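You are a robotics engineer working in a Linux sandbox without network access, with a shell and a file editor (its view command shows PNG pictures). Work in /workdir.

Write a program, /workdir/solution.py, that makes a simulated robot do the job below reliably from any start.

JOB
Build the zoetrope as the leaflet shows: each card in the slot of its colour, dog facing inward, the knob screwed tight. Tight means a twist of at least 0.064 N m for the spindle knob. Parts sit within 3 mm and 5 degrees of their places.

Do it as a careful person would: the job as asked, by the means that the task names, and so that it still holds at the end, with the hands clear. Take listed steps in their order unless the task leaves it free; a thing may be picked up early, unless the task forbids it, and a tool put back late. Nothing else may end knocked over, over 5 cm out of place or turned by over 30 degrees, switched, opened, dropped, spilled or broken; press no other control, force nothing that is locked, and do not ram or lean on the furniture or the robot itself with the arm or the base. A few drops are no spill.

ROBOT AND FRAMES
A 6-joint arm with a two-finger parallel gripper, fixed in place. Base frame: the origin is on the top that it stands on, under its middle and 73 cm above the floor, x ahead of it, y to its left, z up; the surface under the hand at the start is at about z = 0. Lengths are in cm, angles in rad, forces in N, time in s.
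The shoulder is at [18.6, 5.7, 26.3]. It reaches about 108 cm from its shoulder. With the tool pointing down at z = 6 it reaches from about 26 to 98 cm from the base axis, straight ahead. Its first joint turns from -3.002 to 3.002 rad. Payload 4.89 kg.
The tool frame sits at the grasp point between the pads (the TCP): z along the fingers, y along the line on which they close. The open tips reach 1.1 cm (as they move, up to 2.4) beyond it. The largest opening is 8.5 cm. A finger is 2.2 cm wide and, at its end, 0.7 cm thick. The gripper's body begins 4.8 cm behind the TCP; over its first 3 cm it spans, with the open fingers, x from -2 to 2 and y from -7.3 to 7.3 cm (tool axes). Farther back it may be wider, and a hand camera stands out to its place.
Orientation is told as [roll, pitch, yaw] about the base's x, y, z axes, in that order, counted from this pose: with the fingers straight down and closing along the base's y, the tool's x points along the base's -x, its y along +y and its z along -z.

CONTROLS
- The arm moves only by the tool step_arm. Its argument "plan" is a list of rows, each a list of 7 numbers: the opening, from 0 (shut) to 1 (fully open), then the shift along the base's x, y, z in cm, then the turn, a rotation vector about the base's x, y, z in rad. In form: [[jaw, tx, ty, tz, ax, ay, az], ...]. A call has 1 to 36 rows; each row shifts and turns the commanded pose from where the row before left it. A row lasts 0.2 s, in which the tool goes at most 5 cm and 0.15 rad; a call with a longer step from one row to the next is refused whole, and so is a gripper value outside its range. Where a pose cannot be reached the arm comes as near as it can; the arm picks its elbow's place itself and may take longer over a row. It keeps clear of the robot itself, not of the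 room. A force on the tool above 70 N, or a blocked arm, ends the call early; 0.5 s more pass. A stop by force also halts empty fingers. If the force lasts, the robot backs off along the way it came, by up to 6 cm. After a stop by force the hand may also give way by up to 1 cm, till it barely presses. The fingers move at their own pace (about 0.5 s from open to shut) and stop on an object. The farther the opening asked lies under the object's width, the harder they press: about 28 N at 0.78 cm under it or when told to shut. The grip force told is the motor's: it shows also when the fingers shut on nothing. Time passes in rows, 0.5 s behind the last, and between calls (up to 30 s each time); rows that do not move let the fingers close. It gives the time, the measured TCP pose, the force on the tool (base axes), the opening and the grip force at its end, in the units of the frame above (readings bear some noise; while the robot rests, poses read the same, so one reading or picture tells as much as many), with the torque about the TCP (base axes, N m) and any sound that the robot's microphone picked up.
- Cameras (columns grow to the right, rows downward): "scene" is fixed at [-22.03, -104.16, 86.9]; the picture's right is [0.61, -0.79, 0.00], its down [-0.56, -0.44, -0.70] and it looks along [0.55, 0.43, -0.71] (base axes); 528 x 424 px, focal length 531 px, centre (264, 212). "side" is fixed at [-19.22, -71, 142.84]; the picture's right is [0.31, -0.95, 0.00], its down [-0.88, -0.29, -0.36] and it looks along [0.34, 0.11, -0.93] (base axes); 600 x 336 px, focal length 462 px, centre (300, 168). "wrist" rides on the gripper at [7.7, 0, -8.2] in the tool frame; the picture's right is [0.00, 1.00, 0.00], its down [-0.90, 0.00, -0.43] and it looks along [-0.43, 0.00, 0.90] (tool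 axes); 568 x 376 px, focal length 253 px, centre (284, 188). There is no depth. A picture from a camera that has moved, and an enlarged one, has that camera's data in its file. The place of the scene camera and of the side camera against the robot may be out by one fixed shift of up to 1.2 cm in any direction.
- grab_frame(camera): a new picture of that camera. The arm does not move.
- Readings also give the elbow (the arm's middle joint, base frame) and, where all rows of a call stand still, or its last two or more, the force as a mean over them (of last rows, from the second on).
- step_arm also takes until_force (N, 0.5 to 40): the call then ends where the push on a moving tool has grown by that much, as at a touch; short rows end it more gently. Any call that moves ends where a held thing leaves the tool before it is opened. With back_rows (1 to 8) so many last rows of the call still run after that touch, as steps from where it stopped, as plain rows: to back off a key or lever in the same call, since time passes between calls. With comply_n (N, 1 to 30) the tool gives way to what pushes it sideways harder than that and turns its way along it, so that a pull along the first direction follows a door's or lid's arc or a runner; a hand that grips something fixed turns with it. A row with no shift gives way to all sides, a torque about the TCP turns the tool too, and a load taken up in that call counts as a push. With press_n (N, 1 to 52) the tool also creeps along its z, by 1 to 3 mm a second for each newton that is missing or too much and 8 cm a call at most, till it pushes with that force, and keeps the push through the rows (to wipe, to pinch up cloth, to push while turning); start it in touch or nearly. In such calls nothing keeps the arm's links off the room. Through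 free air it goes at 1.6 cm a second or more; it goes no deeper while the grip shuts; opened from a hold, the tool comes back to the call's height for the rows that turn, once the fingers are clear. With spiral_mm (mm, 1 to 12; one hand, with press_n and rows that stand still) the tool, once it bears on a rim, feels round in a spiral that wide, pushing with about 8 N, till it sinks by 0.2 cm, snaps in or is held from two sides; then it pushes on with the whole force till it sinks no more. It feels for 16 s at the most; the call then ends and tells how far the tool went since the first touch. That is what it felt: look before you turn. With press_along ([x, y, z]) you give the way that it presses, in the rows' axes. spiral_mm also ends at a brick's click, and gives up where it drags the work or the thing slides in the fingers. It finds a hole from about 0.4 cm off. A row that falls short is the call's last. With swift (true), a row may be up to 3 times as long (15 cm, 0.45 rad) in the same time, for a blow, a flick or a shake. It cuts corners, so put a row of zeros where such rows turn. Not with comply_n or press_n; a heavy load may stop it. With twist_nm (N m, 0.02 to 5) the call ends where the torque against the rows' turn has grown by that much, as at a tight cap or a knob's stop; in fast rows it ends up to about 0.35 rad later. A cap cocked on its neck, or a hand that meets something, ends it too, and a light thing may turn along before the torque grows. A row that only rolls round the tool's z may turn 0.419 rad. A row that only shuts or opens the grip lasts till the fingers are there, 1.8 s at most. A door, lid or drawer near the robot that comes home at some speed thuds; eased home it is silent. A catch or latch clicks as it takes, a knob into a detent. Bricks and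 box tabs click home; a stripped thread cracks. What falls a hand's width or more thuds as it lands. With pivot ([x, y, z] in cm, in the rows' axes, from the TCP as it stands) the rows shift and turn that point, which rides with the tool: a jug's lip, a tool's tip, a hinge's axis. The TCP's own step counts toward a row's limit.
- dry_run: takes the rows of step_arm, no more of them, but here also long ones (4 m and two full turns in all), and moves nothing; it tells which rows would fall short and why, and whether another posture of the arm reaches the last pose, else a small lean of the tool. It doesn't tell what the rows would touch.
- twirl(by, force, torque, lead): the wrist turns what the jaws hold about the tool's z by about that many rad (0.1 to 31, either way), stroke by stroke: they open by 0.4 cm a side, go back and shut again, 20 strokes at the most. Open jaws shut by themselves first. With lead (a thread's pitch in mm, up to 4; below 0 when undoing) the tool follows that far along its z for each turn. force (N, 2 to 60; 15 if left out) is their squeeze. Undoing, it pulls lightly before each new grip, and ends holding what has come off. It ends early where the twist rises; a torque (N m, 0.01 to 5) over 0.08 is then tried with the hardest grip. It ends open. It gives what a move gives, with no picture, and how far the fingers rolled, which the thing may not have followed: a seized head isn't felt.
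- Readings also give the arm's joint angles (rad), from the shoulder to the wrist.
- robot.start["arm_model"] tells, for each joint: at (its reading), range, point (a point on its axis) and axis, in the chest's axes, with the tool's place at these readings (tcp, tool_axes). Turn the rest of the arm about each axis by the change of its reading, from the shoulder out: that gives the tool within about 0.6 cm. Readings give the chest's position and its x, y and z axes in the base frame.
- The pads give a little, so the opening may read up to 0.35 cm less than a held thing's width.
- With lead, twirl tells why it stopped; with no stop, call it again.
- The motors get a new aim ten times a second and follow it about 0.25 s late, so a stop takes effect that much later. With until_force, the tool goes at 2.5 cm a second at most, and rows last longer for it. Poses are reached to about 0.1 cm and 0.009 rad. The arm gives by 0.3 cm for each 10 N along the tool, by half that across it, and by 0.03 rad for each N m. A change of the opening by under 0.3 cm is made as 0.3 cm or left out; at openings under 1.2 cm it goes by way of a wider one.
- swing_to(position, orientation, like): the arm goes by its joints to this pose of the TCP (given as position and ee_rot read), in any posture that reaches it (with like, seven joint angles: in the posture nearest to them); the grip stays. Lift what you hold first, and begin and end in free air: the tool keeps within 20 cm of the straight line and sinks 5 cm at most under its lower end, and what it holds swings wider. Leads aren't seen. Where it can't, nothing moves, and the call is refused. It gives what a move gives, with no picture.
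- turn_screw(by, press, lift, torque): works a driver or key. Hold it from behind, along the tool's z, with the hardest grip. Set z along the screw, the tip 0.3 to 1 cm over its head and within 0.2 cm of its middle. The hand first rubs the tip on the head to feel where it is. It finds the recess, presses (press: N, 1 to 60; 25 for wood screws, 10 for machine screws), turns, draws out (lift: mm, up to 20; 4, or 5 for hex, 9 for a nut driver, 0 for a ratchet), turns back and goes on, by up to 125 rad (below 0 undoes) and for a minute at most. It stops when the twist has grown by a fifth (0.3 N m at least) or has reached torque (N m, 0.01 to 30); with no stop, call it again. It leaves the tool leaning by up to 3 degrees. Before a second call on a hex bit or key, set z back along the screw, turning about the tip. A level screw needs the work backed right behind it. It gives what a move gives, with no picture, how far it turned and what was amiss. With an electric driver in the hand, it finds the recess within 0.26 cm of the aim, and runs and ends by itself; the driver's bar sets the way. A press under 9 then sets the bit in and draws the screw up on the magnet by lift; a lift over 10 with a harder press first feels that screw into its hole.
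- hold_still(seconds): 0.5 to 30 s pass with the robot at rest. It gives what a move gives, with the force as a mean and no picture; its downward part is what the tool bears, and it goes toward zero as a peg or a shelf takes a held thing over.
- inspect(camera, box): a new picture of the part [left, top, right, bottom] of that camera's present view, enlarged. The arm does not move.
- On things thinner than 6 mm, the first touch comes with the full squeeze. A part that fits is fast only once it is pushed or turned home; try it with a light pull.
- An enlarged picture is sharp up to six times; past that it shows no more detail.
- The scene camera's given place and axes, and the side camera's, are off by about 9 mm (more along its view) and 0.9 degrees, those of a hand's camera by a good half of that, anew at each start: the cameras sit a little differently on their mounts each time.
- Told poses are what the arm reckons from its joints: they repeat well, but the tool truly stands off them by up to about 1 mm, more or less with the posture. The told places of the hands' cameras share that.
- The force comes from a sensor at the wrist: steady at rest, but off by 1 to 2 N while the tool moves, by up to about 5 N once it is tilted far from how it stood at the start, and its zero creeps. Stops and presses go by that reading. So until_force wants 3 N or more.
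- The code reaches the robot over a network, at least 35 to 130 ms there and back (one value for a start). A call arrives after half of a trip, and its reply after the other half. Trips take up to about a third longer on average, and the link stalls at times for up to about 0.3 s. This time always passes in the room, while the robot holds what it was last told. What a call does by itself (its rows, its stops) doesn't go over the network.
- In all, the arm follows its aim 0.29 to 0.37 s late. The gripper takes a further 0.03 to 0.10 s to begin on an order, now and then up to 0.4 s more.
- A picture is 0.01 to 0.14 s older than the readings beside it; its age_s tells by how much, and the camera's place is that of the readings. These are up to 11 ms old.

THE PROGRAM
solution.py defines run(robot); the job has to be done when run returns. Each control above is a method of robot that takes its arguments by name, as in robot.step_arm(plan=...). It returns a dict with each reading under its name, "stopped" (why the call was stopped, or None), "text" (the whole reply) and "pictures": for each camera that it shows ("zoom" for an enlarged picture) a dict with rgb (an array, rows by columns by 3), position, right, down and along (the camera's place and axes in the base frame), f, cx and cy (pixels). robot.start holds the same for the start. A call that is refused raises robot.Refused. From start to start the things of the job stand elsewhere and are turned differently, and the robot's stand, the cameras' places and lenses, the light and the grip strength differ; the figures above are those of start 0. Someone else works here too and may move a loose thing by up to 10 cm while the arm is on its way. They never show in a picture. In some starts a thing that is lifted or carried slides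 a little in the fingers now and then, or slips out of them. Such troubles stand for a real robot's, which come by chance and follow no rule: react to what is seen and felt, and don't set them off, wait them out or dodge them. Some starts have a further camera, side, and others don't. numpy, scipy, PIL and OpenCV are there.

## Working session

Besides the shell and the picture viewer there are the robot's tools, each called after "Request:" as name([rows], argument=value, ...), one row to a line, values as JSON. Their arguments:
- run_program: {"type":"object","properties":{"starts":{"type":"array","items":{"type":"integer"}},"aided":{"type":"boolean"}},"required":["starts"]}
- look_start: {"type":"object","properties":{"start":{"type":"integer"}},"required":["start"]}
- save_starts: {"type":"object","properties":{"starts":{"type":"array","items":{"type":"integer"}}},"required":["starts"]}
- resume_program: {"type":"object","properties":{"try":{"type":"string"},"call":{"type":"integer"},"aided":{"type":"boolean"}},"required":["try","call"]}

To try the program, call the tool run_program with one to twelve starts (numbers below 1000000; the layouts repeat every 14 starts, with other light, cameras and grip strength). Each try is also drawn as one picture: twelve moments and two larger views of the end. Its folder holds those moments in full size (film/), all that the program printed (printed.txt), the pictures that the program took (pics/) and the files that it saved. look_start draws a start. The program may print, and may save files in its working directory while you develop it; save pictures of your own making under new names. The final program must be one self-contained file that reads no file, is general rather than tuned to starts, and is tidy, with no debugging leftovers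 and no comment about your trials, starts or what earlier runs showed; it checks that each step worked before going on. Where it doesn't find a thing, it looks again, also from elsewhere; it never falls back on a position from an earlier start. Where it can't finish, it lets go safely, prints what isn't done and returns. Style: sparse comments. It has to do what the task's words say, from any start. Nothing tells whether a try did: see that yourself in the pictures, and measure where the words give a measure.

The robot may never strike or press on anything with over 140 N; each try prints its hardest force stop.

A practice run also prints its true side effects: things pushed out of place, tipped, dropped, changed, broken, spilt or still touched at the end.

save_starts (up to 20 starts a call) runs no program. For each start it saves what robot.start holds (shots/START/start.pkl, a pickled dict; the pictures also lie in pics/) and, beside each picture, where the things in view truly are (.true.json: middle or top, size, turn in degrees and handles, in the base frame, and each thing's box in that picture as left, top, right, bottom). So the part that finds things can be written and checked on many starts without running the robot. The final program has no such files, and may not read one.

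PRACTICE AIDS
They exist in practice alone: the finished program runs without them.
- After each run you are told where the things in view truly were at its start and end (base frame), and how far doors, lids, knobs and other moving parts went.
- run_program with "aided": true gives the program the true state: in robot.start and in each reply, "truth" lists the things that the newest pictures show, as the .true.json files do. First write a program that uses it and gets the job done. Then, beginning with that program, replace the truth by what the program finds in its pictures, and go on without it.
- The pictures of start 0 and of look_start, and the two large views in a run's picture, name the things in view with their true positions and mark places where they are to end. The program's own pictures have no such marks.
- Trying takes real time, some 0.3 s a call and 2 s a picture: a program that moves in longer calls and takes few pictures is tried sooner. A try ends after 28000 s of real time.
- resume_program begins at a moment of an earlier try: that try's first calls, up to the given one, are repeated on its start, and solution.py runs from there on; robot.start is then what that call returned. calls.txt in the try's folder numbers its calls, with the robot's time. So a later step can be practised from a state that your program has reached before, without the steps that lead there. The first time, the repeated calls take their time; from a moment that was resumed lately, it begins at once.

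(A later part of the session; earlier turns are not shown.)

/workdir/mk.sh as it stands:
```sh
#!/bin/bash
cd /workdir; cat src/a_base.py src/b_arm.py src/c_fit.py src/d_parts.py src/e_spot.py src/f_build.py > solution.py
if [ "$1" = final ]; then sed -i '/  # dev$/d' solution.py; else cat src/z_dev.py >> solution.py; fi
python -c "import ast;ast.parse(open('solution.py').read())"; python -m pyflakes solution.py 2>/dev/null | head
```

```bash
cd /workdir && cat src/e_spot.py
```

```text
# ln(red / green) and ln(blue / green) of the eight card colours, then of the other materials
PALETTE = np.array([(1.1, -0.33), (0.8, -1.3), (0.27, -1.55), (-0.5, -1.05), (-0.85, -0.2), (-0.33, 0.45), (0.6, 0.52),
                    (0.65, 0.1), (-0.15, -0.2), (0.12, -0.2), (0.33, -0.5), (0.5, -0.8), (0.28, -1.0)], np.float32)
YELLOW, TABLE, WHITE, WOOD, SHADED_WOOD, BRASS = 2, 8, 9, 10, 11, 12


def chroma(colours):
    logs = np.log(colours + 4)
    return logs[..., ::2] - logs[..., 1:2]


def material(colours):
    c = chroma(colours)
    return np.argmin([(c[..., 0] - a) ** 2 + 0.5 * (c[..., 1] - b) ** 2 for a, b in PALETTE], 0)


class Plan:
    """A picture laid out on a level, as if seen from straight above."""

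    def __init__(self, view, middle, half, z, cell):
        steps = np.arange(-half, half + cell / 2, cell)
        self.corner, self.cell = np.asarray(middle[:2]) - half, cell
        x, y = np.meshgrid(middle[0] + steps, middle[1] + steps)
        self.points = np.stack([x, y, np.full_like(x, z)], -1)
        pixels = view.project(self.points)
        self.seen = view.shows(pixels)
        self.colour = view.sample(pixels)
        self.material, self.warmth = material(self.colour), chroma(self.colour)[..., 0]

    def share(self, mask, inner, outer):
        """For each place, how much of a ring round it the mask fills; unseen cells count half."""
        n = math.ceil(outer / self.cell)
        distance = np.hypot(*np.mgrid[-n:n + 1, -n:n + 1]) * self.cell
        ring = ((distance >= inner) & (distance <= outer)).astype(np.float32)
        level = np.where(self.seen, mask - 0.5, 0).astype(np.float32)
        return cv2.filter2D(level, -1, ring / ring.sum(), borderType=cv2.BORDER_CONSTANT) + 0.5

    def peaks(self, score, least, apart):
        found = []
        while score.max() > least and len(found) < 6:
            cell = cv2.minMaxLoc(score)[3]
            found.append((float(score.max()), standing(self.corner + np.array(cell) * self.cell)))
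            cv2.circle(score, cell, int(apart / self.cell), -1, -1)
        return found


def blobs(view, mask, z):
    """Whole patches of a mask, laid on a level: pose, length, width and area."""
    for contour in cv2.findContours(mask.astype(np.uint8), cv2.RETR_EXTERNAL, cv2.CHAIN_APPROX_NONE)[0]:
        pixels = contour[:, 0].astype(float)
        if len(pixels) >= 12 and view.shows(pixels).all():
            outline = view.on_level(pixels, z)[:, :2].astype(np.float32)
            middle, sides, angle = cv2.minAreaRect(outline)
            pixel = 1 / view.scale(vec(middle, z))
            area = cv2.contourArea(outline) + pixel * sum(sides)
            yaw = math.radians(angle) + (PI / 2 if sides[1] > sides[0] else 0)
            yield standing(middle, 0.0, yaw), max(sides) + pixel, min(sides) + pixel, area


def spot_foot(view, middle, half):
    plan = Plan(view, middle, half, 1.0, 0.4)
    score = plan.share(plan.warmth > 0.5, 0, 5.6) * (0.3 + 0.7 * plan.share(plan.warmth < 0.05, 7.5, 9.5))
    return plan.peaks(score, 0.6, 10)


def spot_ring(view, middle, half):
    plan = Plan(view, middle, half, 1.0, 0.4)
    red = (plan.warmth > 0.45) & ~np.isin(plan.material, (WOOD, SHADED_WOOD))
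    score = plan.share(red, 6.7, 7.8) * plan.share(plan.warmth < 0.05, 2, 5.4) * plan.share(~red, 9, 10)
    return plan.peaks(score, 0.4, 10)


def dial(view, pose):
    """Turns and shifts a turntable until its sectors' colours match the picture; gives the match and the pose."""
    angles = np.arange(120) * PI / 60
    spots = np.array([[vec(r * heading(a), 0.62) for a in angles] for r in (4.0, 5.0)])
    wheel = PALETTE[-((np.arange(120) + 7) // 15) % 8] - PALETTE[:8].mean(0)
    wheels = np.array([np.roll(wheel, k, 0) for k in range(120)])
    best = 0.0, pose
    for shift in box(*[np.arange(-2, 3) * 0.4] * 2, (0.0,)):
        pixels = view.project(spots + pose.at + shift)
        shown = view.shows(pixels)[..., None]
        if shown.mean() > 0.5:
            seen = chroma(view.sample(pixels))
            seen = (seen - (seen * shown).sum((0, 1)) / shown.sum()) * shown
            power = np.sum(seen ** 2) * ((wheels ** 2).sum(2) @ shown.sum((0, 2)))
            match = np.einsum("rac,kac->k", seen, wheels) / np.sqrt(power + 1e-9)
            if match.max() > best[0]:
                best = float(match.max()), Pose(pose.at + shift, turn(UP * angles[match.argmax()]))
    return best


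def spot_turntable(view, middle, half, z=0.0):
    plan = Plan(view, middle, half, z + 1.3, 0.4)
    pale = np.isin(plan.material, (WHITE, WOOD, SHADED_WOOD))
    score = plan.share(pale, 6.3, 7.6) * plan.share(plan.material != WHITE, 0, 5.2) * plan.share(pale, 0, 3)
    score *= 0.3 + 0.7 * plan.share(~pale, 8.6, 10)
    found = [dial(view, standing(pose.at, z)) for _, pose in plan.peaks(score, 0.2, 5)]
    return sorted((sighting for sighting in found if sighting[0] > 0.74), key=lambda sighting: -sighting[0])


def spot_small(view):
    """Sightings of the washers, the brass parts and the cards."""
    kinds, light = material(view.smooth), np.log(view.smooth[..., 1] + 4)
    found, square = {part: [] for part in (WASHER, COLLAR, KNOB, *CARDS)}, np.ones((3, 3))
    white = (kinds == WHITE) & (light > cv2.blur(light, (41, 41)))
    for pose, length, width, area in blobs(view, cv2.morphologyEx(white.astype(np.uint8), cv2.MORPH_OPEN, square), 2.4):
        if 2.0 < width and length < 3.3 and 0.7 < area / (length * width) < 0.9:
            found[WASHER].append((width / length, standing(pose.at, WASHER.rest)))
    brass = np.isin(kinds, (YELLOW, BRASS)) | (view.smooth[..., 1] > 215) & (kinds != TABLE)
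    brass = cv2.morphologyEx(brass.astype(np.uint8), cv2.MORPH_CLOSE, square)
    for pose, length, width, area in blobs(view, brass, 1.1):
        if 1.7 < width < 3.7 and length < min(5.0, 1.9 * width) and area > 0.55 * length * width:
            for part in (COLLAR, KNOB):
                likeness = 1.0 if (width > 2.8) == (part is KNOB) else 0.3
                found[part].append((area / length ** 2 * likeness, standing(pose.at)))
    for k, card in enumerate(CARDS):
        for pose, length, width, area in blobs(view, kinds == k, card.rest + CARD_TALL - 0.5):
            if 4.2 < length < 6.8 and width < 2.6 and area > 0.45 * length * width:
                found[card].append((1.0, standing(pose.at, card.rest, pose.yaw)))
    return found


def band_colour(views, pose):
    """Which card's colour the band at `pose` has, by its top edge or by its faces, whichever tells more clearly."""
    readings = []
    for out, heights in ((0.0, (CARD_TALL,)), (CARD_THICK / 2, (CARD_TALL - 0.5, CARD_TALL - 1.0))):
        spots = [box(np.linspace(-2, 2, 9), (out * np.sign(pose.local(view.eye.at)[1]),), heights) for view in views]
        colours = np.concatenate([view.sample(view.project(pose.world(points))) for view, points in zip(views, spots)])
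        apart = np.linalg.norm(PALETTE[:8] - np.median(chroma(colours), 0), axis=1)
        readings.append((np.diff(np.sort(apart))[0], int(apart.argmin())))
    return max(readings)[1]


def fit_card(card, views, rough):
    """The pose of a card near `rough` that may stand askew, or None."""
    k, band = CARDS.index(card), Pose(UP * (CARD_TALL - 1))
    corners = box((-CARD_HALF, CARD_HALF), (-CARD_THICK / 2, CARD_THICK / 2), (1 - CARD_BAND, 1))
    ways, patches, rough = np.array([heading(a * PI / 12) for a in range(24)]).T, [], rough * band
    for view in views:
        mask = cv2.morphologyEx((material(view.smooth) == k).astype(np.uint8), cv2.MORPH_OPEN, np.ones((3, 3)))
        outlines = cv2.findContours(mask, cv2.RETR_EXTERNAL, cv2.CHAIN_APPROX_NONE)[0]
        middle, reach = tuple(view.project(rough.at)), 2 * view.scale(rough.at)
        near = [outline for outline in outlines if cv2.pointPolygonTest(outline, middle, True) > -reach]
        patches += [(view, (max(near, key=cv2.contourArea)[:, 0] @ ways).max(0))] if near else []

    def misfit(d):
        points = rough.nudged(d).world(corners)
        return np.concatenate([((view.project(points) @ ways).max(0) - extent) / view.scale(rough.at)
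                               for view, extent in patches])

    x = np.zeros(6)
    for tolerance in (1.5, 0.4, 0.15) if patches else ():
        x = solve(misfit, x, (1, 1, 0.5, 0.03, 0.1, 0.2), tolerance)
    near = rough.nudged(x)
    shape, fits = carried(band_shape, band.inverse()), []
    for upright in (standing(near.at, rough.at[2], near.yaw), rough):
        slides = [upright.nudged([x, y, 0, 0, 0, a]) for x, y, a in grid((0.6, 0.15), (0.5, 0.06), (0.12, 0.02))]
        fits += [fit(views, shape, guess, (0.3, 0.3, 0.05, 0.003, 0.003, 0.05), (0.12, 0.08, 0.06))
                 for guess in [upright] + [likeliest(view, shape, slides) for view in views]]
    pose, quality = max(fits, key=lambda result: result[1])
    askew, askew_quality = fit(views, shape, near, (0.3, 0.3, 0.3, 0.03, 0.05, 0.05), (0.2, 0.1, 0.06))
    if askew_quality > quality + 0.1:
        pose, quality = askew, askew_quality
    pose = pose * band.inverse()
    return pose if quality > 0.55 and band_colour(views, pose) == k else None


def card_signs(view, card):
    """Maps of where a picture has the band's colour, has not, is plain, and is plain and dark."""
    k, kind, light = CARDS.index(card), material(view.smooth), view.smooth[..., 1]
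    hue = np.exp(-np.sum((chroma(view.smooth) - PALETTE[k]) ** 2, -1) / 0.25) * np.where(kind == k, 1.0, 0.7)
    plain = np.isin(kind, (WHITE, WOOD))
    signs = np.dstack([hue, 1 - hue, plain, plain & (light < 0.6 * np.median(light))]).astype(np.float32)
    signs[view.cover > 0] = 0.3, 0.7, 0.5, 0.4
    return cv2.GaussianBlur(signs, (0, 0), 1.0).reshape(-1, 4)


def fit_fallen_card(card, views, xy):
    """The pose of a card that lies near `xy` in any attitude, but for which face is which; or None."""
    def agreement(points, sign):
        pixels = [np.clip(view.project(points).round(), 0, view.size - 1).astype(int) @ [1, view.size[0]]
                  for view in views]
        return np.mean([layers[where, sign].mean(-1) for layers, where in zip(signs, pixels)], 0)

    signs, band = [card_signs(view, card) for view in views], Pose(UP * (CARD_BAND / 2 - CARD_TALL))
    round_band = np.vstack([box((-2.9, 2.9), (0,), (6.5, 7.5)), box((-2, 2), (0,), (5.7, 8.2))])
    marks = (box((-2.1, -1.2, 1.2, 2.1), (0,), (6.5, 7.45)), round_band,
             box((-2, -1, 1, 2), (0,), (2.0, 5.5)), box((-2.1, -0.7, 0.7, 2.1), (0,), (0.35, 1.0)))
    cells = grid((16, 0.5), (16, 0.5), (6, 0.5)) + vec(xy, 6)
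    cells = cells[np.argsort(-agreement(cells[:, None] + box(*[(-0.15, 0.15)] * 3), 0))[:150]].repeat(100, 0)
    best, rng = (1.2, None), np.random.default_rng(0)
    for tilts in ((0.0, 0.05), (0.1, 0.45), (0.5, 1.2), (1.2, 1.6), (1.5, 2.1)):
        at, angles = cells, rng.uniform((0, tilts[0], 0), (2 * PI, tilts[1], PI), cells.shape)
        for size in 0.75 ** np.arange(9):
            axes = Rotation.from_euler("ZXZ", angles).as_matrix()
            points = [band.world(spots) @ axes.transpose(0, 2, 1) + at[:, None] for spots in marks]
            match = sum(weight * agreement(points[sign], sign) for sign, weight in enumerate((0.4, 0.2, 0.15, 0.25)))
            match -= 0.3 * np.maximum(-np.hstack(points[::3])[..., 2].min(1), 0)
            order = np.argsort(-match)[:100].repeat(20)
            guess = Pose(at[order[0]], axes[order[0]])
            at = rng.normal(at[order], 0.5 * size)
            angles = rng.normal(angles[order], 0.15 * size)
            angles[:, 1] = np.clip(angles[:, 1], *tilts)
        pose, quality = fit(views, carried(card_shape, band), guess, [0.3] * 3 + [0.1] * 3, (0.5, 0.35, 0.25, 0.15))
        if quality + match.max() > best[0] and band_colour(views, pose * band) == CARDS.index(card):
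            best = quality + match.max(), pose * band, quality
    return best[1] and levelled(views, *best[1:])


def levelled(views, pose, quality):
    """A card's pose with those of its edges level that look nearly so."""
    centre = Pose(UP * CARD_TALL / 2)
    pose, shape = pose * centre, carried(card_shape, centre.inverse())
    for slope in (0.25, 0.12, 0.06):
        up = pose.axes[2] * (np.abs(pose.axes[2]) > slope)
        guess = pose.nudged([0, 0, 0, *np.cross(up / norm(up), pose.axes[2])])
        turns = 0.1 * ((up != 0) if np.count_nonzero(up) == 1 else (up == 0))
        level, level_quality = fit(views, shape, guess, [0.3] * 3 + list(turns), (0.35, 0.25, 0.15))
        print("   level", slope, np.round(pose.axes[2], 2), round(quality, 2), round(level_quality, 2), level.at)  # dev
        if level_quality > quality - 0.08:
            return level * centre.inverse()
    return pose * centre.inverse()


def fit_held_card(view, card, held, knocked):
    """How a card, last known as `held`, sits in the fingers, or None. It may have slid or, if `knocked`, tipped."""
    pads = view.tool * Pose([0.0, 0.0, 1.6])
    inside = pads.inverse() * view.tool * held
    shape, down = carried(held_card_shape, inside), -pads.axes[2]
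    steps = np.array([0.05, 0.12, 0.25, 0.45, -0.05, -0.12, -0.25, -0.45])[:, None]
    across = [2 * steps * down, -steps * down, steps * [1, 0, 0]]
    points = np.array([edge[0][2] + way for edge, way in zip(shape(pads.local(view.eye.at)), across)])
    view.cover[:], best = 0, (0.5, None)
    for spans, handicap in ((((0, 1), (1.7, 0.04), (0, 1)), 0.0), (((1.2, 0.06), (1.7, 0.06), (0.24, 0.02)), 0.2)):
        x, z, pitch = (grid(*spans) + [0, 1.1, 0]).T[..., None, None]
        moved = np.stack([points[..., 0] * np.cos(pitch) + points[..., 2] * np.sin(pitch) + x + z * down[0],
                          points[..., 1] + 0 * x,
                          points[..., 2] * np.cos(pitch) - points[..., 0] * np.sin(pitch) + z * down[2]], -1)
        colours = np.concatenate([view.sample(part) for part in np.array_split(view.project(pads.world(moved)), 4)])
        level = np.exp(-np.sum((chroma(colours) - PALETTE[CARDS.index(card)]) ** 2, -1) / 0.4)
        light = colours[:, 0].sum(-1)
        level[:, 0] = np.tanh(np.log(light / (light[:, 4:].mean(-1, keepdims=True) + 1) + 0.1))
        change = level[..., :4].mean(-1) - level[..., 4:].mean(-1)
        i = np.argmax(change @ [1.0, 2.0, 1.0] - (0.3 * np.abs(x) + 0.05 * np.abs(z) + np.abs(pitch)).ravel())
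        guess = pads.nudged([x.flat[i] + z.flat[i] * down[0], 0, z.flat[i] * down[2], 0, pitch.flat[i], 0])
        pose, quality = fit([view], shape, guess, (0.04, 0, 0.2, 0, 0.008, 0), (0.12, 0.08, 0.05))
        if change[i, 1] > 0.15 and quality - handicap > best[0]:
            best = quality - handicap, view.tool.inverse() * pose * inside
        if best[0] > (0.8 if knocked else 0.5):
            break
    return best[1]


def fit_hold(view, part, held):
    """How a round part, last known as `held`, sits in the fingers, or None."""
    pads, pose = view.tool * Pose([0.0, 0.0, 1.6]), view.tool * held
    if part is TURNTABLE:
        spins = [pose.nudged([0, 0, z, 0, 0, a]) for z, a in grid((1.2, 0.15), (0.34, 0.02))]
        pose = likeliest(view, part.shape, spins)
    inside = pads.inverse() * pose
    shape, reaches = carried(part.held_shape, inside), (0.12, 0.08, 0.05)
    if part is WASHER:
        slides, spread = grid((0.8, 0.05), (0, 1), (0, 1)), (0.2, 0.1, 0.003, 0, 0.001, 0)
    elif part.radius < 5:
        slides, spread = grid((0.6, 0.06), (1.3, 0.06), (0.18, 0.06)), (0.2, 0.1, 0.2, 0, 0.1, 0)
    else:
        slides = grid((0.6, 0.06), (1.0, 0.1), (0.18, 0.03))
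        spread = (0.3, 0.3, 0.3, 0.1, 0.1, 0.1 if part is TURNTABLE else 0)
        reaches = (0.3, 0.15, 0.08)
    guesses = [pads.nudged([x, 0, z, 0, pitch, 0]) for x, z, pitch in slides]
    guess = likeliest(view, shape, guesses, np.abs(slides) @ [0.1, 0.04, 0.3])
    pose, quality = fit([view], shape, guess, spread, reaches)
    return view.tool.inverse() * pose * inside if quality > (0.6 if part is WASHER else 0.4) else None


def hand_points(opening):
    """Points, in tool axes, on the lowest faces of the fingers, the gripper and its camera."""
    def patch(x, y, z):
        return box(*[np.linspace(*side, 2 + int(abs(side[1] - side[0]) / 1.5)) for side in (x, y)], (z,))

    tip, gap = tip_reach(opening), opening / 2
    half = np.vstack([patch((-1.1, 1.1), (gap, gap + 0.8), tip), patch((-1.5, 1.5), (gap + 0.8, gap + 2.4), tip - 3.0),
                      patch((-2.0, 2.0), (0.0, 7.3), -4.8), patch((4.0, 10.3), (0.0, 2.4), -6.3)])
    return np.vstack([half, half * [1, -1, 1], drum(4.2, -9, -13), drum(4.8, -17, -21)])


class Bench:
    """What has been seen on the table."""

    HALF, CELL = 66.0, 0.6

    def __init__(self, middle):
        self.middle = np.array(middle[:2])
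        self.sightings, self.false = [], []
        self.bare = self.cells = self.walls = self.outline = None

    def note(self, view):
        found = spot_small(view) if view.tool else {}
        found[RING] = spot_ring(view, self.middle, self.HALF)
        found[TURNTABLE] = spot_turntable(view, self.middle, self.HALF)
        fresh = [(part, score, pose, view.scale(pose.at)) for part, seen in found.items() for score, pose in seen
                 if not any(part is other and norm(pose.at[:2] - xy) < reach for other, xy, reach in self.false)]
        self.sightings += fresh
        if view.tool:
            plan = Plan(view, self.middle, self.HALF, 0.0, self.CELL)
            bare = cv2.medianBlur((plan.material == TABLE).astype(np.uint8), 3) > 0
            steep = np.linalg.norm(plan.points[..., :2] - view.eye.at[:2], axis=-1) < 0.6 * view.eye.at[2]
            before = np.zeros_like(bare) if self.bare is None else self.bare
            self.bare, self.cells = np.where(plan.seen, bare | before & ~steep, before), plan.points[..., :2]
            table = cv2.medianBlur(self.bare.astype(np.uint8), 9)
            _, labels, sizes, _ = cv2.connectedComponentsWithStats(table)
            wide = self.cells[(table > 0) & (sizes[labels, cv2.CC_STAT_AREA] > 300)]
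            self.outline = cv2.convexHull(np.vstack([wide, self.middle + drum(20, 0, 0)[:, :2]]).astype(np.float32))
            depth = self.inland(table == 0)
            heights = np.where(self.inland(depth < 12) < 17, np.minimum(2.5 * depth, 27), 0)
            self.walls = cv2.dilate(heights, np.ones((3, 3)))
        return fresh

    def inland(self, mask):
        return self.CELL * cv2.distanceTransform(mask.astype(np.uint8), cv2.DIST_L2, 3)

    def inward(self, xy):
        """A point, drawn toward the foot until the hand over it is clear of walls at the table's edge."""
        if self.outline is None:
            return xy
        way = np.linspace(xy, self.middle, 2 + int(norm(xy - self.middle)))
        return next(p for p in way if cv2.pointPolygonTest(self.outline, tuple(p), True) > 14)

    def headroom(self, points):
        """How far points have to rise to pass over the leaflet and other large things."""
        cells = np.clip((points[:, :2] - self.cells[0, 0]) / self.CELL, 0, len(self.cells) - 1).round().astype(int)
        return max(0.0, float((self.walls[cells[:, 1], cells[:, 0]] + 1 - points[:, 2]).max()))

    def best(self, part):
        """Where a part most likely is; things near the foot are preferred to those of other kits."""
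        def merit(group):
            return min(sum(s[0] for s in group), 3) * math.exp(-norm(group[0][1].at[:2] - self.middle) / 25)

        seen = [s[1:] for s in self.sightings if s[0] is part and norm(s[2].at[:2] - self.middle) < self.HALF]
        groups = [[other for other in seen if norm(other[1].at - pose.at) < 3] for _, pose, _ in seen]
        if not groups:
            return None
        group = max(groups, key=merit)
        return max(reversed(group), key=lambda s: min(s[2], 8))[1]

    def forget(self, part, pose, reach=3.5):
        self.sightings = [s for s in self.sightings if s[0] is not part or norm(s[2].at[:2] - pose.at[:2]) > reach]

    def move(self, part, pose, new_pose):
        self.forget(part, pose)
        self.sightings.append((part, 1.0, new_pose, 8.0))

    def rule_out(self, part, pose, reach=2.0):
        self.forget(part, pose, reach)
        self.false.append((part, pose.at[:2], reach))

    def vacate(self, corners):
        """Counts the table under a body as bare, if that lies flat on it."""
        if corners[:, 2].max() < 1.5:
            outline = cv2.convexHull(((corners[:, :2] - self.cells[0, 0]) / self.CELL).round().astype(np.int32))
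            self.bare = cv2.fillConvexPoly(self.bare.astype(np.uint8), outline, 1) > 0

    def openness(self, xy, radius):
        """The share of bare table round a point."""
        near = np.linalg.norm(self.cells - xy[:2], axis=-1) < radius
        return float(self.bare[near].mean()) if near.any() else 0.0

    def clearings(self, handicaps):
        """Places on the bare table, the roomiest and nearest to the foot first."""
        room = np.minimum(self.inland(self.bare), 11.0)
        merit = room - 0.12 * np.linalg.norm(self.cells - self.middle, axis=-1) - handicaps
        merit[room < 5.5] = -np.inf
        while np.isfinite(merit.max()):
            xy = self.cells.reshape(-1, 2)[merit.argmax()]
            merit[np.linalg.norm(self.cells - xy, axis=-1) < 7] = -np.inf
            yield xy

    def obstacles(self, xy, spare):
        """Top points of what stands round a place, save within `spare` of it. Wide things are taken to be tall."""
        distance = np.linalg.norm(self.cells - xy[:2], axis=-1)
        taken = ~self.bare & (distance > spare)
        height = np.clip(1.4 * self.inland(taken), 2.8, 27)
        keep = taken & (distance < spare + 20)
        cards = [pose.world(CARD_TOP) for pose in filter(None, map(self.best, CARDS))]
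        return np.vstack([np.column_stack([self.cells[keep], height[keep]]), *cards])


def gaps(tool, hand, obstacles):
    """How far each nearby obstacle is from the hand."""
    points = tool.world(hand)
    obstacles = obstacles[np.linalg.norm(obstacles[:, :2] - tool.at[:2], axis=1) < 20]
    apart = np.hypot(points[:, None, 0] - obstacles[:, 0], points[:, None, 1] - obstacles[:, 1])
    return np.maximum(apart, points[:, None, 2] - obstacles[:, 2]).min(0)


def clearance(tool, hand, obstacles):
    """The least gap between the hand and the obstacles, up to 2 cm."""
    return float(gaps(tool, hand, obstacles).min(initial=2.0))


def crowding(tool, hand, obstacles):
    """How much of the obstacles lies in the hand's way."""
    return float(np.maximum(1.6 - gaps(tool, hand, obstacles), 0).sum())
```

```bash
cd /workdir && ./mk.sh final && awk 'length>120' solution.py; python -m pyflakes solution.py; wc -l solution.py; grep -n "dev" solution.py | head; cp solution.py final_v2.py
```

```text
1835 solution.py
413:    """Robust Gauss-Newton; `spread` is each unknown's prior deviation from zero, 0 to hold it."""
python3.13: No module named pyflakes
```

Request:
run_program(starts=[112,113,114,115,116,117,118,119,120,121,122,123])

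```text
start 112: the program ran to its end; ended at 467 s after 406 calls; force stops 1, the hardest at 82 N; side effects: none; picture: runs/052_start112/film.png
truly, at the start (base frame, cm): zoetrope foot middle [30.5, -55.3, 4.1], turned 112.0 degrees; picture card middle [34.8, -38.5, 5.5], turned -89.0 degrees; picture card middle [39.6, -68.7, 5.5], turned -90.0 degrees; picture card middle [39.7, -30.4, 5.5], turned -89.0 degrees; picture card middle [44.6, -76.7, 5.5], turned -90.0 degrees; picture card middle [34.7, -30.5, 5.5], turned -89.0 degrees; picture card middle [44.6, -68.7, 5.5], turned -90.0 degrees; picture card middle [39.6, -76.7, 5.5], turned -90.0 degrees; picture card middle [39.8, -38.4, 5.5], turned -89.0 degrees; slotted turntable middle [37.4, -93.0, 1.4], turned 8.0 degrees; rim ring middle [33.5, -13.5, 0.7], turned 114.0 degrees; bearing collar middle [17.6, -33.8, 0.9], turned -31.0 degrees; nylon washer middle [24.5, -74.5, 2.3], turned 55.0 degrees; nylon washer middle [21.4, -79.1, 2.3], turned 55.0 degrees; spindle knob middle [42.9, -60.7, 1.2], turned -108.0 degrees; card rack middle [37.3, -34.5, 1.5], turned -89.0 degrees
truly, at the end (base frame, cm): zoetrope foot middle [26.5, -49.3, 4.1], turned 115.0 degrees; picture card middle [34.8, -38.5, 5.5], turned -89.0 degrees; picture card middle [39.6, -68.8, 5.5], turned -90.0 degrees; picture card middle [39.7, -30.4, 5.5], turned -89.0 degrees; picture card middle [44.6, -76.8, 5.5], turned -90.0 degrees; picture card middle [34.7, -30.5, 5.5], turned -89.0 degrees; picture card middle [44.6, -68.7, 5.5], turned -90.0 degrees; picture card middle [39.6, -76.8, 5.5], turned -90.0 degrees; picture card middle [39.8, -38.4, 5.5], turned -89.0 degrees; slotted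 turntable middle [26.5, -49.3, 5.5], turned 5.0 degrees; rim ring middle [33.5, -13.5, 0.7], turned 114.0 degrees; nylon washer middle [26.5, -49.2, 4.0], turned 92.0 degrees; nylon washer middle [26.5, -49.3, 7.1], turned 95.0 degrees; spindle knob middle [43.9, -63.2, 1.4], turned -167.0 degrees; leaflet middle [59.9, -59.4, 13.3], turned -90.0 degrees; card rack middle [42.1, -72.8, 1.5], turned -90.0 degrees
Trouble with the foot: the foot has moved
Trouble with the collar: it slipped out of the fingers
Trouble with the knob: it slipped out of the fingers
Trouble with the knob: the arm did not get to [ 60.9 -55.6  13.4] (stopped in row 7: the force on the tool passed its limit at 82 N (the readings are from after the stop); the commanded pose is now the measured one)
Trouble with the knob: the hand met something on its way down
Trouble with the knob: the arm did not get to [ 43.9 -63.3  23.1] (out of reach)
Trouble with the knob: the hand met something on its way down
Trouble with the knob: the arm did not get to [ 43.9 -63.3  23.9] (out of reach)
Trouble with the knob: the hand met something on its way down
Trouble with the knob: the arm did not get to [ 44.  -63.4  23.9] (out of reach)
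Not done: the knob, the red card, the orange card, the yellow card, the green card, the teal card, the blue card, the purple card, the pink card, the ring

start 113: the program ran to its end; ended at 1059 s after 790 calls; force stops 0; side effects: none; picture: runs/052_start113/film.png
truly, at the start (base frame, cm): zoetrope foot middle [29.4, -48.2, 4.1], turned -11.0 degrees; picture card middle [24.7, -33.7, 5.5], turned -78.0 degrees; picture card middle [29.6, -64.4, 5.5], turned -77.0 degrees; picture card middle [27.9, -24.9, 5.5], turned -78.0 degrees; picture card middle [36.2, -71.0, 5.5], turned -77.0 degrees; picture card middle [23.0, -25.9, 5.5], turned -78.0 degrees; picture card middle [34.4, -63.2, 5.5], turned -77.0 degrees; picture card middle [31.4, -72.2, 5.5], turned -77.0 degrees; picture card middle [29.6, -32.7, 5.5], turned -78.0 degrees; slotted turntable middle [43.8, -89.9, 1.4], turned -118.0 degrees; rim ring middle [28.8, -7.1, 0.7], turned 178.0 degrees; bearing collar middle [45.5, -57.6, 0.9], turned -47.0 degrees; nylon washer middle [18.6, -66.2, 2.3], turned 102.0 degrees; nylon washer middle [19.8, -71.7, 2.3], turned 102.0 degrees; spindle knob middle [15.2, -59.5, 1.2], turned -63.0 degrees; peg block middle [19.2, -69.0, 1.3], turned -78.0 degrees
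truly, at the end (base frame, cm): zoetrope foot middle [29.4, -48.2, 4.1], turned -15.0 degrees; picture card middle [35.6, -51.2, 8.6], turned -115.0 degrees; picture card middle [31.7, -54.6, 8.6], turned -160.0 degrees; picture card middle [26.5, -54.4, 8.6], turned 155.0 degrees; picture card middle [23.0, -50.5, 8.6], turned 110.0 degrees; picture card middle [23.3, -45.3, 8.6], turned 65.0 degrees; picture card middle [27.2, -41.8, 8.6], turned 20.0 degrees; picture card middle [32.3, -42.1, 8.6], turned -25.0 degrees; picture card middle [35.8, -46.0, 8.6], turned -70.0 degrees; slotted turntable middle [29.4, -48.2, 5.5], turned -115.0 degrees; rim ring middle [29.4, -48.1, 12.3], turned -157.0 degrees; bearing collar middle [29.5, -48.2, 2.9], turned -105.0 degrees; nylon washer middle [29.4, -48.2, 3.9], turned 110.0 degrees; nylon washer middle [29.4, -48.2, 7.0], turned 113.0 degrees; spindle knob middle [29.4, -48.2, 8.5], turned 95.0 degrees; card rack middle [32.9, -67.7, 1.5], turned -77.0 degrees
  the collar stopped 6.1 cm above its seat
The zoetrope is built.

start 114: the program ran to its end; ended at 1069 s after 742 calls; force stops 0; side effects: none; picture: runs/052_start114/film.png
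truly, at the start (base frame, cm): zoetrope foot middle [51.8, -19.1, 4.1], turned -39.0 degrees; picture card middle [49.6, -0.8, 5.5], turned -59.0 degrees; picture card middle [68.0, -24.5, 5.5], turned -39.0 degrees; picture card middle [49.8, 8.6, 5.5], turned -59.0 degrees; picture card middle [77.4, -25.7, 5.5], turned -39.0 degrees; picture card middle [45.5, 6.1, 5.5], turned -59.0 degrees; picture card middle [71.1, -20.6, 5.5], turned -39.0 degrees; picture card middle [74.2, -29.6, 5.5], turned -39.0 degrees; picture card middle [53.9, 1.8, 5.5], turned -59.0 degrees; slotted turntable middle [90.3, -39.2, 1.4], turned 166.0 degrees; rim ring middle [29.2, 17.0, 0.7], turned 136.0 degrees; bearing collar middle [57.4, -5.3, 0.9], turned -129.0 degrees; nylon washer middle [44.4, -35.2, 2.3], turned 154.0 degrees; nylon washer middle [49.4, -37.6, 2.3], turned 154.0 degrees; spindle knob middle [63.8, -13.0, 1.2], turned 37.0 degrees; card rack middle [49.7, 3.9, 1.5], turned -59.0 degrees
truly, at the end (base frame, cm): zoetrope foot middle [51.8, -19.1, 4.1], turned -42.0 degrees; picture card middle [49.3, -25.4, 8.6], turned 159.0 degrees; picture card middle [45.6, -21.8, 8.6], turned 114.0 degrees; picture card middle [45.5, -16.6, 8.6], turned 69.0 degrees; picture card middle [49.1, -12.8, 8.6], turned 24.0 degrees; picture card middle [54.2, -12.8, 8.6], turned -21.0 degrees; picture card middle [58.0, -16.4, 8.6], turned -66.0 degrees; picture card middle [58.1, -21.6, 8.6], turned -111.0 degrees; picture card middle [54.5, -25.3, 8.6], turned -156.0 degrees; slotted turntable middle [51.8, -19.1, 5.5], turned 159.0 degrees; rim ring middle [51.8, -19.0, 12.3], turned 129.0 degrees; bearing collar middle [51.8, -19.1, 2.9], turned 79.0 degrees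; nylon washer middle [51.8, -19.1, 3.9], turned 153.0 degrees; nylon washer middle [51.8, -19.1, 7.0], turned 151.0 degrees; spindle knob middle [51.8, -19.1, 8.5], turned 135.0 degrees; peg block middle [46.9, -36.4, 1.3], turned -26.0 degrees
  the washer stopped 1.1 cm above its seat
  the yellow card stopped 1.0 cm above its seat
The zoetrope is built.

start 115: the program ran to its end; ended at 1036 s after 755 calls; force stops 0; side effects: none; picture: runs/052_start115/film.png
truly, at the start (base frame, cm): zoetrope foot middle [12.9, -57.1, 4.1], turned 100.0 degrees; picture card middle [32.7, -44.8, 5.5], turned -97.0 degrees; picture card middle [32.0, -72.7, 5.5], turned -77.0 degrees; picture card middle [38.6, -37.4, 5.5], turned -97.0 degrees; picture card middle [38.7, -79.3, 5.5], turned -77.0 degrees; picture card middle [33.6, -36.8, 5.5], turned -97.0 degrees; picture card middle [36.9, -71.5, 5.5], turned -77.0 degrees; picture card middle [33.8, -80.5, 5.5], turned -77.0 degrees; picture card middle [37.7, -45.4, 5.5], turned -97.0 degrees; slotted turntable middle [15.7, -91.9, 1.4], turned 37.0 degrees; rim ring middle [42.8, -17.2, 0.7], turned 55.0 degrees; bearing collar middle [32.7, -58.7, 0.9], turned -113.0 degrees; nylon washer middle [21.3, -69.5, 2.3], turned 75.0 degrees; nylon washer middle [19.8, -74.9, 2.3], turned 75.0 degrees; spindle knob middle [25.0, -38.0, 1.2], turned -55.0 degrees; peg block middle [20.6, -72.2, 1.3], turned -105.0 degrees
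truly, at the end (base frame, cm): zoetrope foot middle [12.9, -57.1, 4.1], turned 98.0 degrees; picture card middle [9.5, -51.2, 8.6], turned 31.0 degrees; picture card middle [14.7, -50.5, 8.6], turned -14.0 degrees; picture card middle [18.7, -53.7, 8.6], turned -59.0 degrees; picture card middle [19.5, -58.8, 8.6], turned -104.0 degrees; picture card middle [16.4, -62.9, 8.6], turned -149.0 degrees; picture card middle [11.3, -63.7, 8.6], turned 166.0 degrees; picture card middle [7.1, -60.6, 8.6], turned 121.0 degrees; picture card middle [6.3, -55.4, 8.6], turned 76.0 degrees; slotted turntable middle [12.9, -57.1, 5.5], turned 31.0 degrees; rim ring middle [13.0, -57.1, 12.4], turned 4.0 degrees; nylon washer middle [12.9, -57.1, 7.0], turned 59.0 degrees; spindle knob middle [12.9, -57.1, 8.5], turned 26.0 degrees; peg block middle [20.6, -72.2, 1.3], turned -105.0 degrees; card rack middle [35.4, -76.0, 1.5], turned -76.0 degrees; card rack middle [35.6, -41.1, 1.5], turned -97.0 degrees
  the teal card stopped 1.0 cm above its seat
The zoetrope is built.

start 116: the program ran to its end; ended at 1098 s after 779 calls; force stops 0; side effects: none; picture: runs/052_start116/film.png
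truly, at the start (base frame, cm): zoetrope foot middle [56.7, -14.7, 4.1], turned -78.0 degrees; picture card middle [40.8, -1.5, 5.5], turned -21.0 degrees; picture card middle [71.3, -23.8, 5.5], turned -29.0 degrees; picture card middle [35.0, 6.0, 5.5], turned -21.0 degrees; picture card middle [80.7, -23.3, 5.5], turned -29.0 degrees; picture card middle [33.3, 1.3, 5.5], turned -21.0 degrees; picture card middle [73.7, -19.4, 5.5], turned -29.0 degrees; picture card middle [78.3, -27.7, 5.5], turned -29.0 degrees; picture card middle [42.5, 3.2, 5.5], turned -21.0 degrees; slotted turntable middle [89.4, -44.3, 1.4], turned -74.0 degrees; rim ring middle [23.7, 15.5, 0.7], turned 52.0 degrees; bearing collar middle [71.9, -11.2, 0.9], turned -49.0 degrees; nylon washer middle [56.8, -37.2, 2.3], turned 135.0 degrees; nylon washer middle [60.8, -41.1, 2.3], turned 135.0 degrees; spindle knob middle [50.0, 10.5, 1.2], turned 114.0 degrees; leaflet middle [68.1, 12.9, 13.3], turned -46.0 degrees
truly, at the end (base frame, cm): zoetrope foot middle [56.7, -14.7, 4.1], turned -90.0 degrees; picture card middle [62.8, -11.9, 8.6], turned -65.0 degrees; picture card middle [63.1, -17.1, 8.6], turned -110.0 degrees; picture card middle [59.6, -20.8, 8.6], turned -155.0 degrees; picture card middle [54.4, -21.1, 8.6], turned 160.0 degrees; picture card middle [50.5, -17.7, 8.6], turned 115.0 degrees; picture card middle [50.3, -12.5, 8.6], turned 70.0 degrees; picture card middle [53.8, -8.6, 8.6], turned 25.0 degrees; picture card middle [58.9, -8.4, 8.6], turned -20.0 degrees; slotted turntable middle [56.7, -14.7, 5.5], turned -65.0 degrees; rim ring middle [56.7, -14.8, 12.3], turned 67.0 degrees; nylon washer middle [56.7, -14.7, 3.9], turned 141.0 degrees; nylon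 washer middle [56.7, -14.7, 7.0], turned 141.0 degrees; spindle knob middle [56.7, -14.7, 8.5], turned -154.0 degrees; card rack middle [76.0, -23.5, 1.5], turned -29.0 degrees; peg block middle [58.8, -39.2, 1.3], turned -45.0 degrees
Trouble with the red card: it slipped out of the fingers
Trouble with the green card: it slipped out of the fingers
The zoetrope is built.

start 117: the program ran to its end; ended at 1025 s after 736 calls; force stops 0; side effects: none; picture: runs/052_start117/film.png
truly, at the start (base frame, cm): zoetrope foot middle [16.0, -54.8, 4.1], turned -55.0 degrees; picture card middle [29.3, -42.8, 5.5], turned -93.0 degrees; picture card middle [29.9, -70.2, 5.5], turned -93.0 degrees; picture card middle [34.7, -35.1, 5.5], turned -93.0 degrees; picture card middle [34.5, -78.4, 5.5], turned -93.0 degrees; picture card middle [29.7, -34.8, 5.5], turned -93.0 degrees; picture card middle [34.8, -70.4, 5.5], turned -93.0 degrees; picture card middle [29.5, -78.2, 5.5], turned -93.0 degrees; picture card middle [34.3, -43.1, 5.5], turned -93.0 degrees; slotted turntable middle [14.7, -96.6, 1.4], turned -53.0 degrees; rim ring middle [31.8, -17.6, 0.7], turned -143.0 degrees; bearing collar middle [31.0, -62.7, 0.9], turned 107.0 degrees; nylon washer middle [21.4, -72.4, 2.3], turned 93.0 degrees; nylon washer middle [21.7, -78.0, 2.3], turned 93.0 degrees; spindle knob middle [31.7, -53.6, 1.2], turned -14.0 degrees
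truly, at the end (base frame, cm): zoetrope foot middle [16.0, -54.8, 4.1], turned -58.0 degrees; picture card middle [21.7, -51.1, 8.6], turned -56.0 degrees; picture card middle [22.6, -56.2, 8.6], turned -101.0 degrees; picture card middle [19.7, -60.5, 8.6], turned -146.0 degrees; picture card middle [14.6, -61.5, 8.6], turned 169.0 degrees; picture card middle [10.3, -58.6, 8.6], turned 124.0 degrees; picture card middle [9.3, -53.5, 8.6], turned 79.0 degrees; picture card middle [12.3, -49.1, 8.6], turned 34.0 degrees; picture card middle [17.3, -48.2, 8.6], turned -11.0 degrees; slotted turntable middle [16.0, -54.8, 5.5], turned -56.0 degrees; rim ring middle [16.1, -54.8, 12.3], turned -177.0 degrees; bearing collar middle [16.0, -54.8, 2.9], turned 91.0 degrees; nylon washer middle [16.0, -54.9, 3.9], turned 53.0 degrees; nylon washer middle [16.0, -54.8, 7.0], turned 135.0 degrees; spindle knob middle [16.0, -54.8, 8.5], turned 81.0 degrees; peg block middle [21.5, -75.2, 1.3], turned -87.0 degrees
  the pink card stopped 0.9 cm above its seat
The zoetrope is built.

start 118: the program ran to its end; ended at 1045 s after 757 calls; force stops 0; side effects: none; picture: runs/052_start118/film.png
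truly, at the start (base frame, cm): zoetrope foot middle [31.0, -61.9, 4.1], turned -16.0 degrees; picture card middle [25.0, -40.2, 5.5], turned -106.0 degrees; picture card middle [34.4, -76.5, 5.5], turned -94.0 degrees; picture card middle [32.1, -34.0, 5.5], turned -106.0 degrees; picture card middle [38.9, -84.8, 5.5], turned -94.0 degrees; picture card middle [27.3, -32.6, 5.5], turned -106.0 degrees; picture card middle [39.4, -76.8, 5.5], turned -94.0 degrees; picture card middle [33.9, -84.5, 5.5], turned -94.0 degrees; picture card middle [29.8, -41.6, 5.5], turned -106.0 degrees; slotted turntable middle [16.8, -96.1, 1.4], turned 114.0 degrees; rim ring middle [45.2, -24.9, 0.7], turned -87.0 degrees; bearing collar middle [16.1, -57.8, 0.9], turned -48.0 degrees; nylon washer middle [15.8, -73.8, 2.3], turned 96.0 degrees; nylon washer middle [16.4, -79.4, 2.3], turned 96.0 degrees; spindle knob middle [11.1, -50.8, 1.2], turned 149.0 degrees; card rack middle [28.5, -37.1, 1.5], turned -106.0 degrees
truly, at the end (base frame, cm): zoetrope foot middle [31.0, -61.9, 4.1], turned -24.0 degrees; picture card middle [25.1, -65.1, 8.6], turned 119.0 degrees; picture card middle [24.5, -60.0, 8.6], turned 74.0 degrees; picture card middle [27.7, -55.9, 8.6], turned 29.0 degrees; picture card middle [32.8, -55.3, 8.6], turned -16.0 degrees; picture card middle [36.9, -58.5, 8.6], turned -61.0 degrees; picture card middle [37.6, -63.6, 8.6], turned -106.0 degrees; picture card middle [34.4, -67.7, 8.6], turned -151.0 degrees; picture card middle [29.1, -68.4, 8.6], turned 164.0 degrees; slotted turntable middle [31.0, -61.8, 5.5], turned 119.0 degrees; rim ring middle [31.1, -61.8, 12.3], turned -104.0 degrees; nylon washer middle [31.0, -61.8, 3.9], turned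 102.0 degrees; nylon washer middle [31.0, -61.8, 7.0], turned 101.0 degrees; spindle knob middle [31.0, -61.9, 8.5], turned -52.0 degrees; leaflet middle [54.1, -69.8, 13.3], turned -86.0 degrees; card rack middle [36.6, -80.7, 1.5], turned -94.0 degrees
  the washer stopped 1.2 cm above its seat
The zoetrope is built.

start 119: the program ran to its end; ended at 1053 s after 774 calls; force stops 0; side effects: none; picture: runs/052_start119/film.png
truly, at the start (base frame, cm): zoetrope foot middle [57.0, -30.3, 4.1], turned 54.0 degrees; picture card middle [54.7, -13.7, 5.5], turned -46.0 degrees; picture card middle [76.4, -33.3, 5.5], turned -43.0 degrees; picture card middle [52.7, -4.5, 5.5], turned -46.0 degrees; picture card middle [85.6, -35.1, 5.5], turned -43.0 degrees; picture card middle [49.2, -8.0, 5.5], turned -46.0 degrees; picture card middle [79.8, -29.6, 5.5], turned -43.0 degrees; picture card middle [82.2, -38.7, 5.5], turned -43.0 degrees; picture card middle [58.3, -10.2, 5.5], turned -46.0 degrees; slotted turntable middle [92.6, -53.9, 1.4], turned -22.0 degrees; rim ring middle [43.9, 16.7, 0.7], turned 167.0 degrees; bearing collar middle [47.7, -15.3, 0.9], turned -8.0 degrees; nylon washer middle [64.9, -39.7, 2.3], turned 116.0 degrees; nylon washer middle [67.4, -44.7, 2.3], turned 116.0 degrees; spindle knob middle [32.6, -14.2, 1.2], turned 13.0 degrees; peg block middle [66.1, -42.2, 1.3], turned -64.0 degrees
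truly, at the end (base frame, cm): zoetrope foot middle [57.0, -30.2, 4.1], turned 53.0 degrees; picture card middle [60.4, -24.4, 8.6], turned -30.0 degrees; picture card middle [63.5, -28.5, 8.6], turned -75.0 degrees; picture card middle [62.9, -33.7, 8.6], turned -120.0 degrees; picture card middle [58.7, -36.8, 8.6], turned -165.0 degrees; picture card middle [53.6, -36.2, 8.6], turned 150.0 degrees; picture card middle [50.4, -32.0, 8.6], turned 105.0 degrees; picture card middle [51.1, -26.9, 8.6], turned 60.0 degrees; picture card middle [55.3, -23.7, 8.6], turned 15.0 degrees; slotted turntable middle [57.0, -30.3, 5.5], turned -30.0 degrees; rim ring middle [57.0, -30.3, 12.3], turned 125.0 degrees; nylon washer middle [56.9, -30.2, 3.9], turned -61.0 degrees; nylon washer middle [57.0, -30.2, 7.0], turned 115.0 degrees; spindle knob middle [57.0, -30.2, 8.5], turned 167.0 degrees; peg block middle [66.1, -42.2, 1.3], turned -64.0 degrees; card rack middle [81.0, -34.2, 1.5], turned -43.0 degrees
The zoetrope is built.

start 120: the program ran to its end; ended at 1056 s after 799 calls; force stops 0; side effects: none; picture: runs/052_start120/film.png
truly, at the start (base frame, cm): zoetrope foot middle [11.7, -62.2, 4.1], turned -109.0 degrees; picture card middle [29.5, -45.3, 5.5], turned -92.0 degrees; picture card middle [32.4, -73.0, 5.5], turned -122.0 degrees; picture card middle [34.8, -37.5, 5.5], turned -92.0 degrees; picture card middle [32.4, -82.4, 5.5], turned -122.0 degrees; picture card middle [29.8, -37.3, 5.5], turned -92.0 degrees; picture card middle [36.6, -75.6, 5.5], turned -122.0 degrees; picture card middle [28.2, -79.8, 5.5], turned -122.0 degrees; picture card middle [34.5, -45.5, 5.5], turned -92.0 degrees; slotted turntable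 middle [22.8, -99.3, 1.4], turned -124.0 degrees; rim ring middle [36.5, -19.7, 0.7], turned 9.0 degrees; bearing collar middle [3.8, -41.8, 0.9], turned 28.0 degrees; nylon washer middle [11.7, -77.7, 2.3], turned 85.0 degrees; nylon washer middle [11.2, -83.3, 2.3], turned 85.0 degrees; spindle knob middle [23.5, -61.1, 1.2], turned 88.0 degrees; leaflet middle [52.7, -54.9, 13.3], turned -94.0 degrees
truly, at the end (base frame, cm): zoetrope foot middle [11.7, -62.2, 4.1], turned -114.0 degrees; picture card middle [16.4, -67.1, 8.6], turned -136.0 degrees; picture card middle [11.6, -69.0, 8.6], turned 179.0 degrees; picture card middle [6.8, -66.9, 8.6], turned 134.0 degrees; picture card middle [4.9, -62.0, 8.6], turned 89.0 degrees; picture card middle [7.0, -57.3, 8.6], turned 44.0 degrees; picture card middle [11.8, -55.4, 8.6], turned -1.0 degrees; picture card middle [16.6, -57.5, 8.6], turned -46.0 degrees; picture card middle [18.5, -62.4, 8.6], turned -91.0 degrees; slotted turntable middle [11.7, -62.2, 5.5], turned -136.0 degrees; rim ring middle [11.7, -62.1, 12.3], turned -59.0 degrees; nylon washer middle [11.7, -62.2, 3.9], turned 79.0 degrees; nylon washer middle [11.7, -62.2, 7.0], turned 80.0 degrees; spindle knob middle [11.7, -62.2, 8.5], turned -44.0 degrees; peg block middle [11.5, -80.5, 1.3], turned -95.0 degrees; card rack middle [32.4, -77.7, 1.5], turned -122.0 degrees
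The zoetrope is built.

start 121: the program ran to its end; ended at 1094 s after 790 calls; force stops 0; side effects: none; picture: runs/052_start121/film.png
truly, at the start (base frame, cm): zoetrope foot middle [18.7, -50.2, 4.1], turned 157.0 degrees; picture card middle [24.2, -33.6, 5.5], turned -91.0 degrees; picture card middle [33.0, -65.3, 5.5], turned -92.0 degrees; picture card middle [29.4, -25.8, 5.5], turned -91.0 degrees; picture card middle [37.7, -73.4, 5.5], turned -92.0 degrees; picture card middle [24.4, -25.6, 5.5], turned -91.0 degrees; picture card middle [38.0, -65.4, 5.5], turned -92.0 degrees; picture card middle [32.7, -73.3, 5.5], turned -92.0 degrees; picture card middle [29.2, -33.8, 5.5], turned -91.0 degrees; slotted turntable middle [10.4, -91.0, 1.4], turned 47.0 degrees; rim ring middle [10.8, -29.1, 0.7], turned 3.0 degrees; bearing collar middle [21.4, -64.3, 0.9], turned 163.0 degrees; nylon washer middle [13.4, -62.7, 2.3], turned 95.0 degrees; nylon washer middle [13.8, -68.2, 2.3], turned 95.0 degrees; spindle knob middle [37.3, -24.8, 1.2], turned -60.0 degrees; card rack middle [26.8, -29.7, 1.5], turned -91.0 degrees
truly, at the end (base frame, cm): zoetrope foot middle [18.7, -50.2, 4.1], turned 154.0 degrees; picture card middle [24.5, -53.6, 8.6], turned -120.0 degrees; picture card middle [20.5, -56.8, 8.6], turned -165.0 degrees; picture card middle [15.3, -56.2, 8.6], turned 150.0 degrees; picture card middle [12.2, -52.1, 8.6], turned 105.0 degrees; picture card middle [12.8, -46.9, 8.6], turned 60.0 degrees; picture card middle [16.8, -43.7, 8.6], turned 15.0 degrees; picture card middle [22.0, -44.3, 8.6], turned -30.0 degrees; picture card middle [25.2, -48.4, 8.6], turned -75.0 degrees; slotted turntable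 middle [18.7, -50.2, 5.5], turned -120.0 degrees; rim ring middle [18.6, -50.3, 12.3], turned -57.0 degrees; bearing collar middle [18.7, -50.3, 2.9], turned 88.0 degrees; nylon washer middle [18.7, -50.3, 3.9], turned 80.0 degrees; nylon washer middle [18.7, -50.2, 7.0], turned 75.0 degrees; spindle knob middle [18.7, -50.2, 8.5], turned 132.0 degrees; peg block middle [13.6, -65.4, 1.3], turned -85.0 degrees
  the green card stopped 0.9 cm above its seat
The zoetrope is built.

start 122: the program ran to its end; ended at 1063 s after 712 calls; force stops 0; side effects: none; picture: runs/052_start122/film.png
truly, at the start (base frame, cm): zoetrope foot middle [35.8, -44.2, 4.1], turned 175.0 degrees; picture card middle [29.5, -31.7, 5.5], turned -90.0 degrees; picture card middle [34.8, -62.1, 5.5], turned -120.0 degrees; picture card middle [34.5, -23.8, 5.5], turned -90.0 degrees; picture card middle [35.2, -71.5, 5.5], turned -120.0 degrees; picture card middle [29.5, -23.7, 5.5], turned -90.0 degrees; picture card middle [39.2, -64.6, 5.5], turned -120.0 degrees; picture card middle [30.9, -69.0, 5.5], turned -120.0 degrees; picture card middle [34.5, -31.8, 5.5], turned -90.0 degrees; slotted turntable middle [36.6, -88.9, 1.4], turned 113.0 degrees; rim ring middle [48.6, -16.9, 0.7], turned 87.0 degrees; bearing collar middle [23.2, -27.0, 0.9], turned 13.0 degrees; nylon washer middle [21.0, -62.8, 2.3], turned 92.0 degrees; nylon washer middle [21.2, -68.4, 2.3], turned 92.0 degrees; spindle knob middle [19.3, -47.2, 1.2], turned -45.0 degrees; card rack middle [32.0, -27.7, 1.5], turned -90.0 degrees
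truly, at the end (base frame, cm): zoetrope foot middle [35.9, -44.2, 4.1], turned 171.0 degrees; picture card middle [29.8, -47.3, 8.6], turned 117.0 degrees; picture card middle [29.4, -42.0, 8.6], turned 72.0 degrees; picture card middle [32.8, -38.1, 8.6], turned 27.0 degrees; picture card middle [37.9, -37.7, 8.6], turned -18.0 degrees; picture card middle [41.8, -41.1, 8.6], turned -63.0 degrees; picture card middle [42.3, -46.3, 8.6], turned -108.0 degrees; picture card middle [38.9, -50.3, 8.6], turned -153.0 degrees; picture card middle [33.7, -50.7, 8.6], turned 162.0 degrees; slotted turntable middle [35.8, -44.2, 5.5], turned 117.0 degrees; rim ring middle [35.8, -44.2, 12.4], turned 31.0 degrees; bearing collar middle [35.8, -44.3, 2.9], turned -100.0 degrees; nylon washer middle [35.8, -44.2, 3.9], turned 105.0 degrees; nylon washer middle [35.9, -44.2, 7.0], turned 85.0 degrees; spindle knob middle [35.9, -44.2, 8.5], turned 150.0 degrees; leaflet middle [56.3, -49.1, 13.3], turned -86.0 degrees
  the red card stopped 1.1 cm above its seat
The zoetrope is built.

start 123: the program ran to its end; ended at 1034 s after 713 calls; force stops 0; side effects: none; picture: runs/052_start123/film.png
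truly, at the start (base frame, cm): zoetrope foot middle [16.3, -49.6, 4.1], turned 99.0 degrees; picture card middle [37.2, -47.6, 5.5], turned -94.0 degrees; picture card middle [36.4, -69.8, 5.5], turned -97.0 degrees; picture card middle [42.7, -39.9, 5.5], turned -94.0 degrees; picture card middle [40.5, -78.4, 5.5], turned -97.0 degrees; picture card middle [37.7, -39.6, 5.5], turned -94.0 degrees; picture card middle [41.4, -70.4, 5.5], turned -97.0 degrees; picture card middle [35.5, -77.8, 5.5], turned -97.0 degrees; picture card middle [42.2, -47.9, 5.5], turned -94.0 degrees; slotted turntable middle [20.8, -98.5, 1.4], turned -175.0 degrees; rim ring middle [51.6, -21.9, 0.7], turned -132.0 degrees; bearing collar middle [23.2, -64.0, 0.9], turned -110.0 degrees; nylon washer middle [10.5, -72.1, 2.3], turned 85.0 degrees; nylon washer middle [10.0, -77.7, 2.3], turned 85.0 degrees; spindle knob middle [27.5, -37.4, 1.2], turned -151.0 degrees
truly, at the end (base frame, cm): zoetrope foot middle [16.3, -49.6, 4.1], turned 97.0 degrees; picture card middle [21.3, -54.1, 8.6], turned -131.0 degrees; picture card middle [16.6, -56.4, 8.6], turned -176.0 degrees; picture card middle [11.7, -54.7, 8.6], turned 139.0 degrees; picture card middle [9.5, -50.1, 8.6], turned 94.0 degrees; picture card middle [11.1, -45.2, 8.6], turned 49.0 degrees; picture card middle [15.7, -42.9, 8.6], turned 4.0 degrees; picture card middle [20.7, -44.5, 8.6], turned -41.0 degrees; picture card middle [23.0, -49.1, 8.6], turned -86.0 degrees; slotted turntable middle [16.2, -49.6, 5.5], turned -131.0 degrees; rim ring middle [16.2, -49.6, 12.3], turned 149.0 degrees; bearing collar middle [16.2, -49.6, 2.9], turned -119.0 degrees; nylon washer middle [16.2, -49.6, 3.9], turned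 86.0 degrees; nylon washer middle [16.2, -49.6, 7.0], turned 86.0 degrees; spindle knob middle [16.3, -49.6, 8.5], turned -9.0 degrees; peg block middle [10.2, -74.9, 1.3], turned -95.0 degrees
The zoetrope is built.
```

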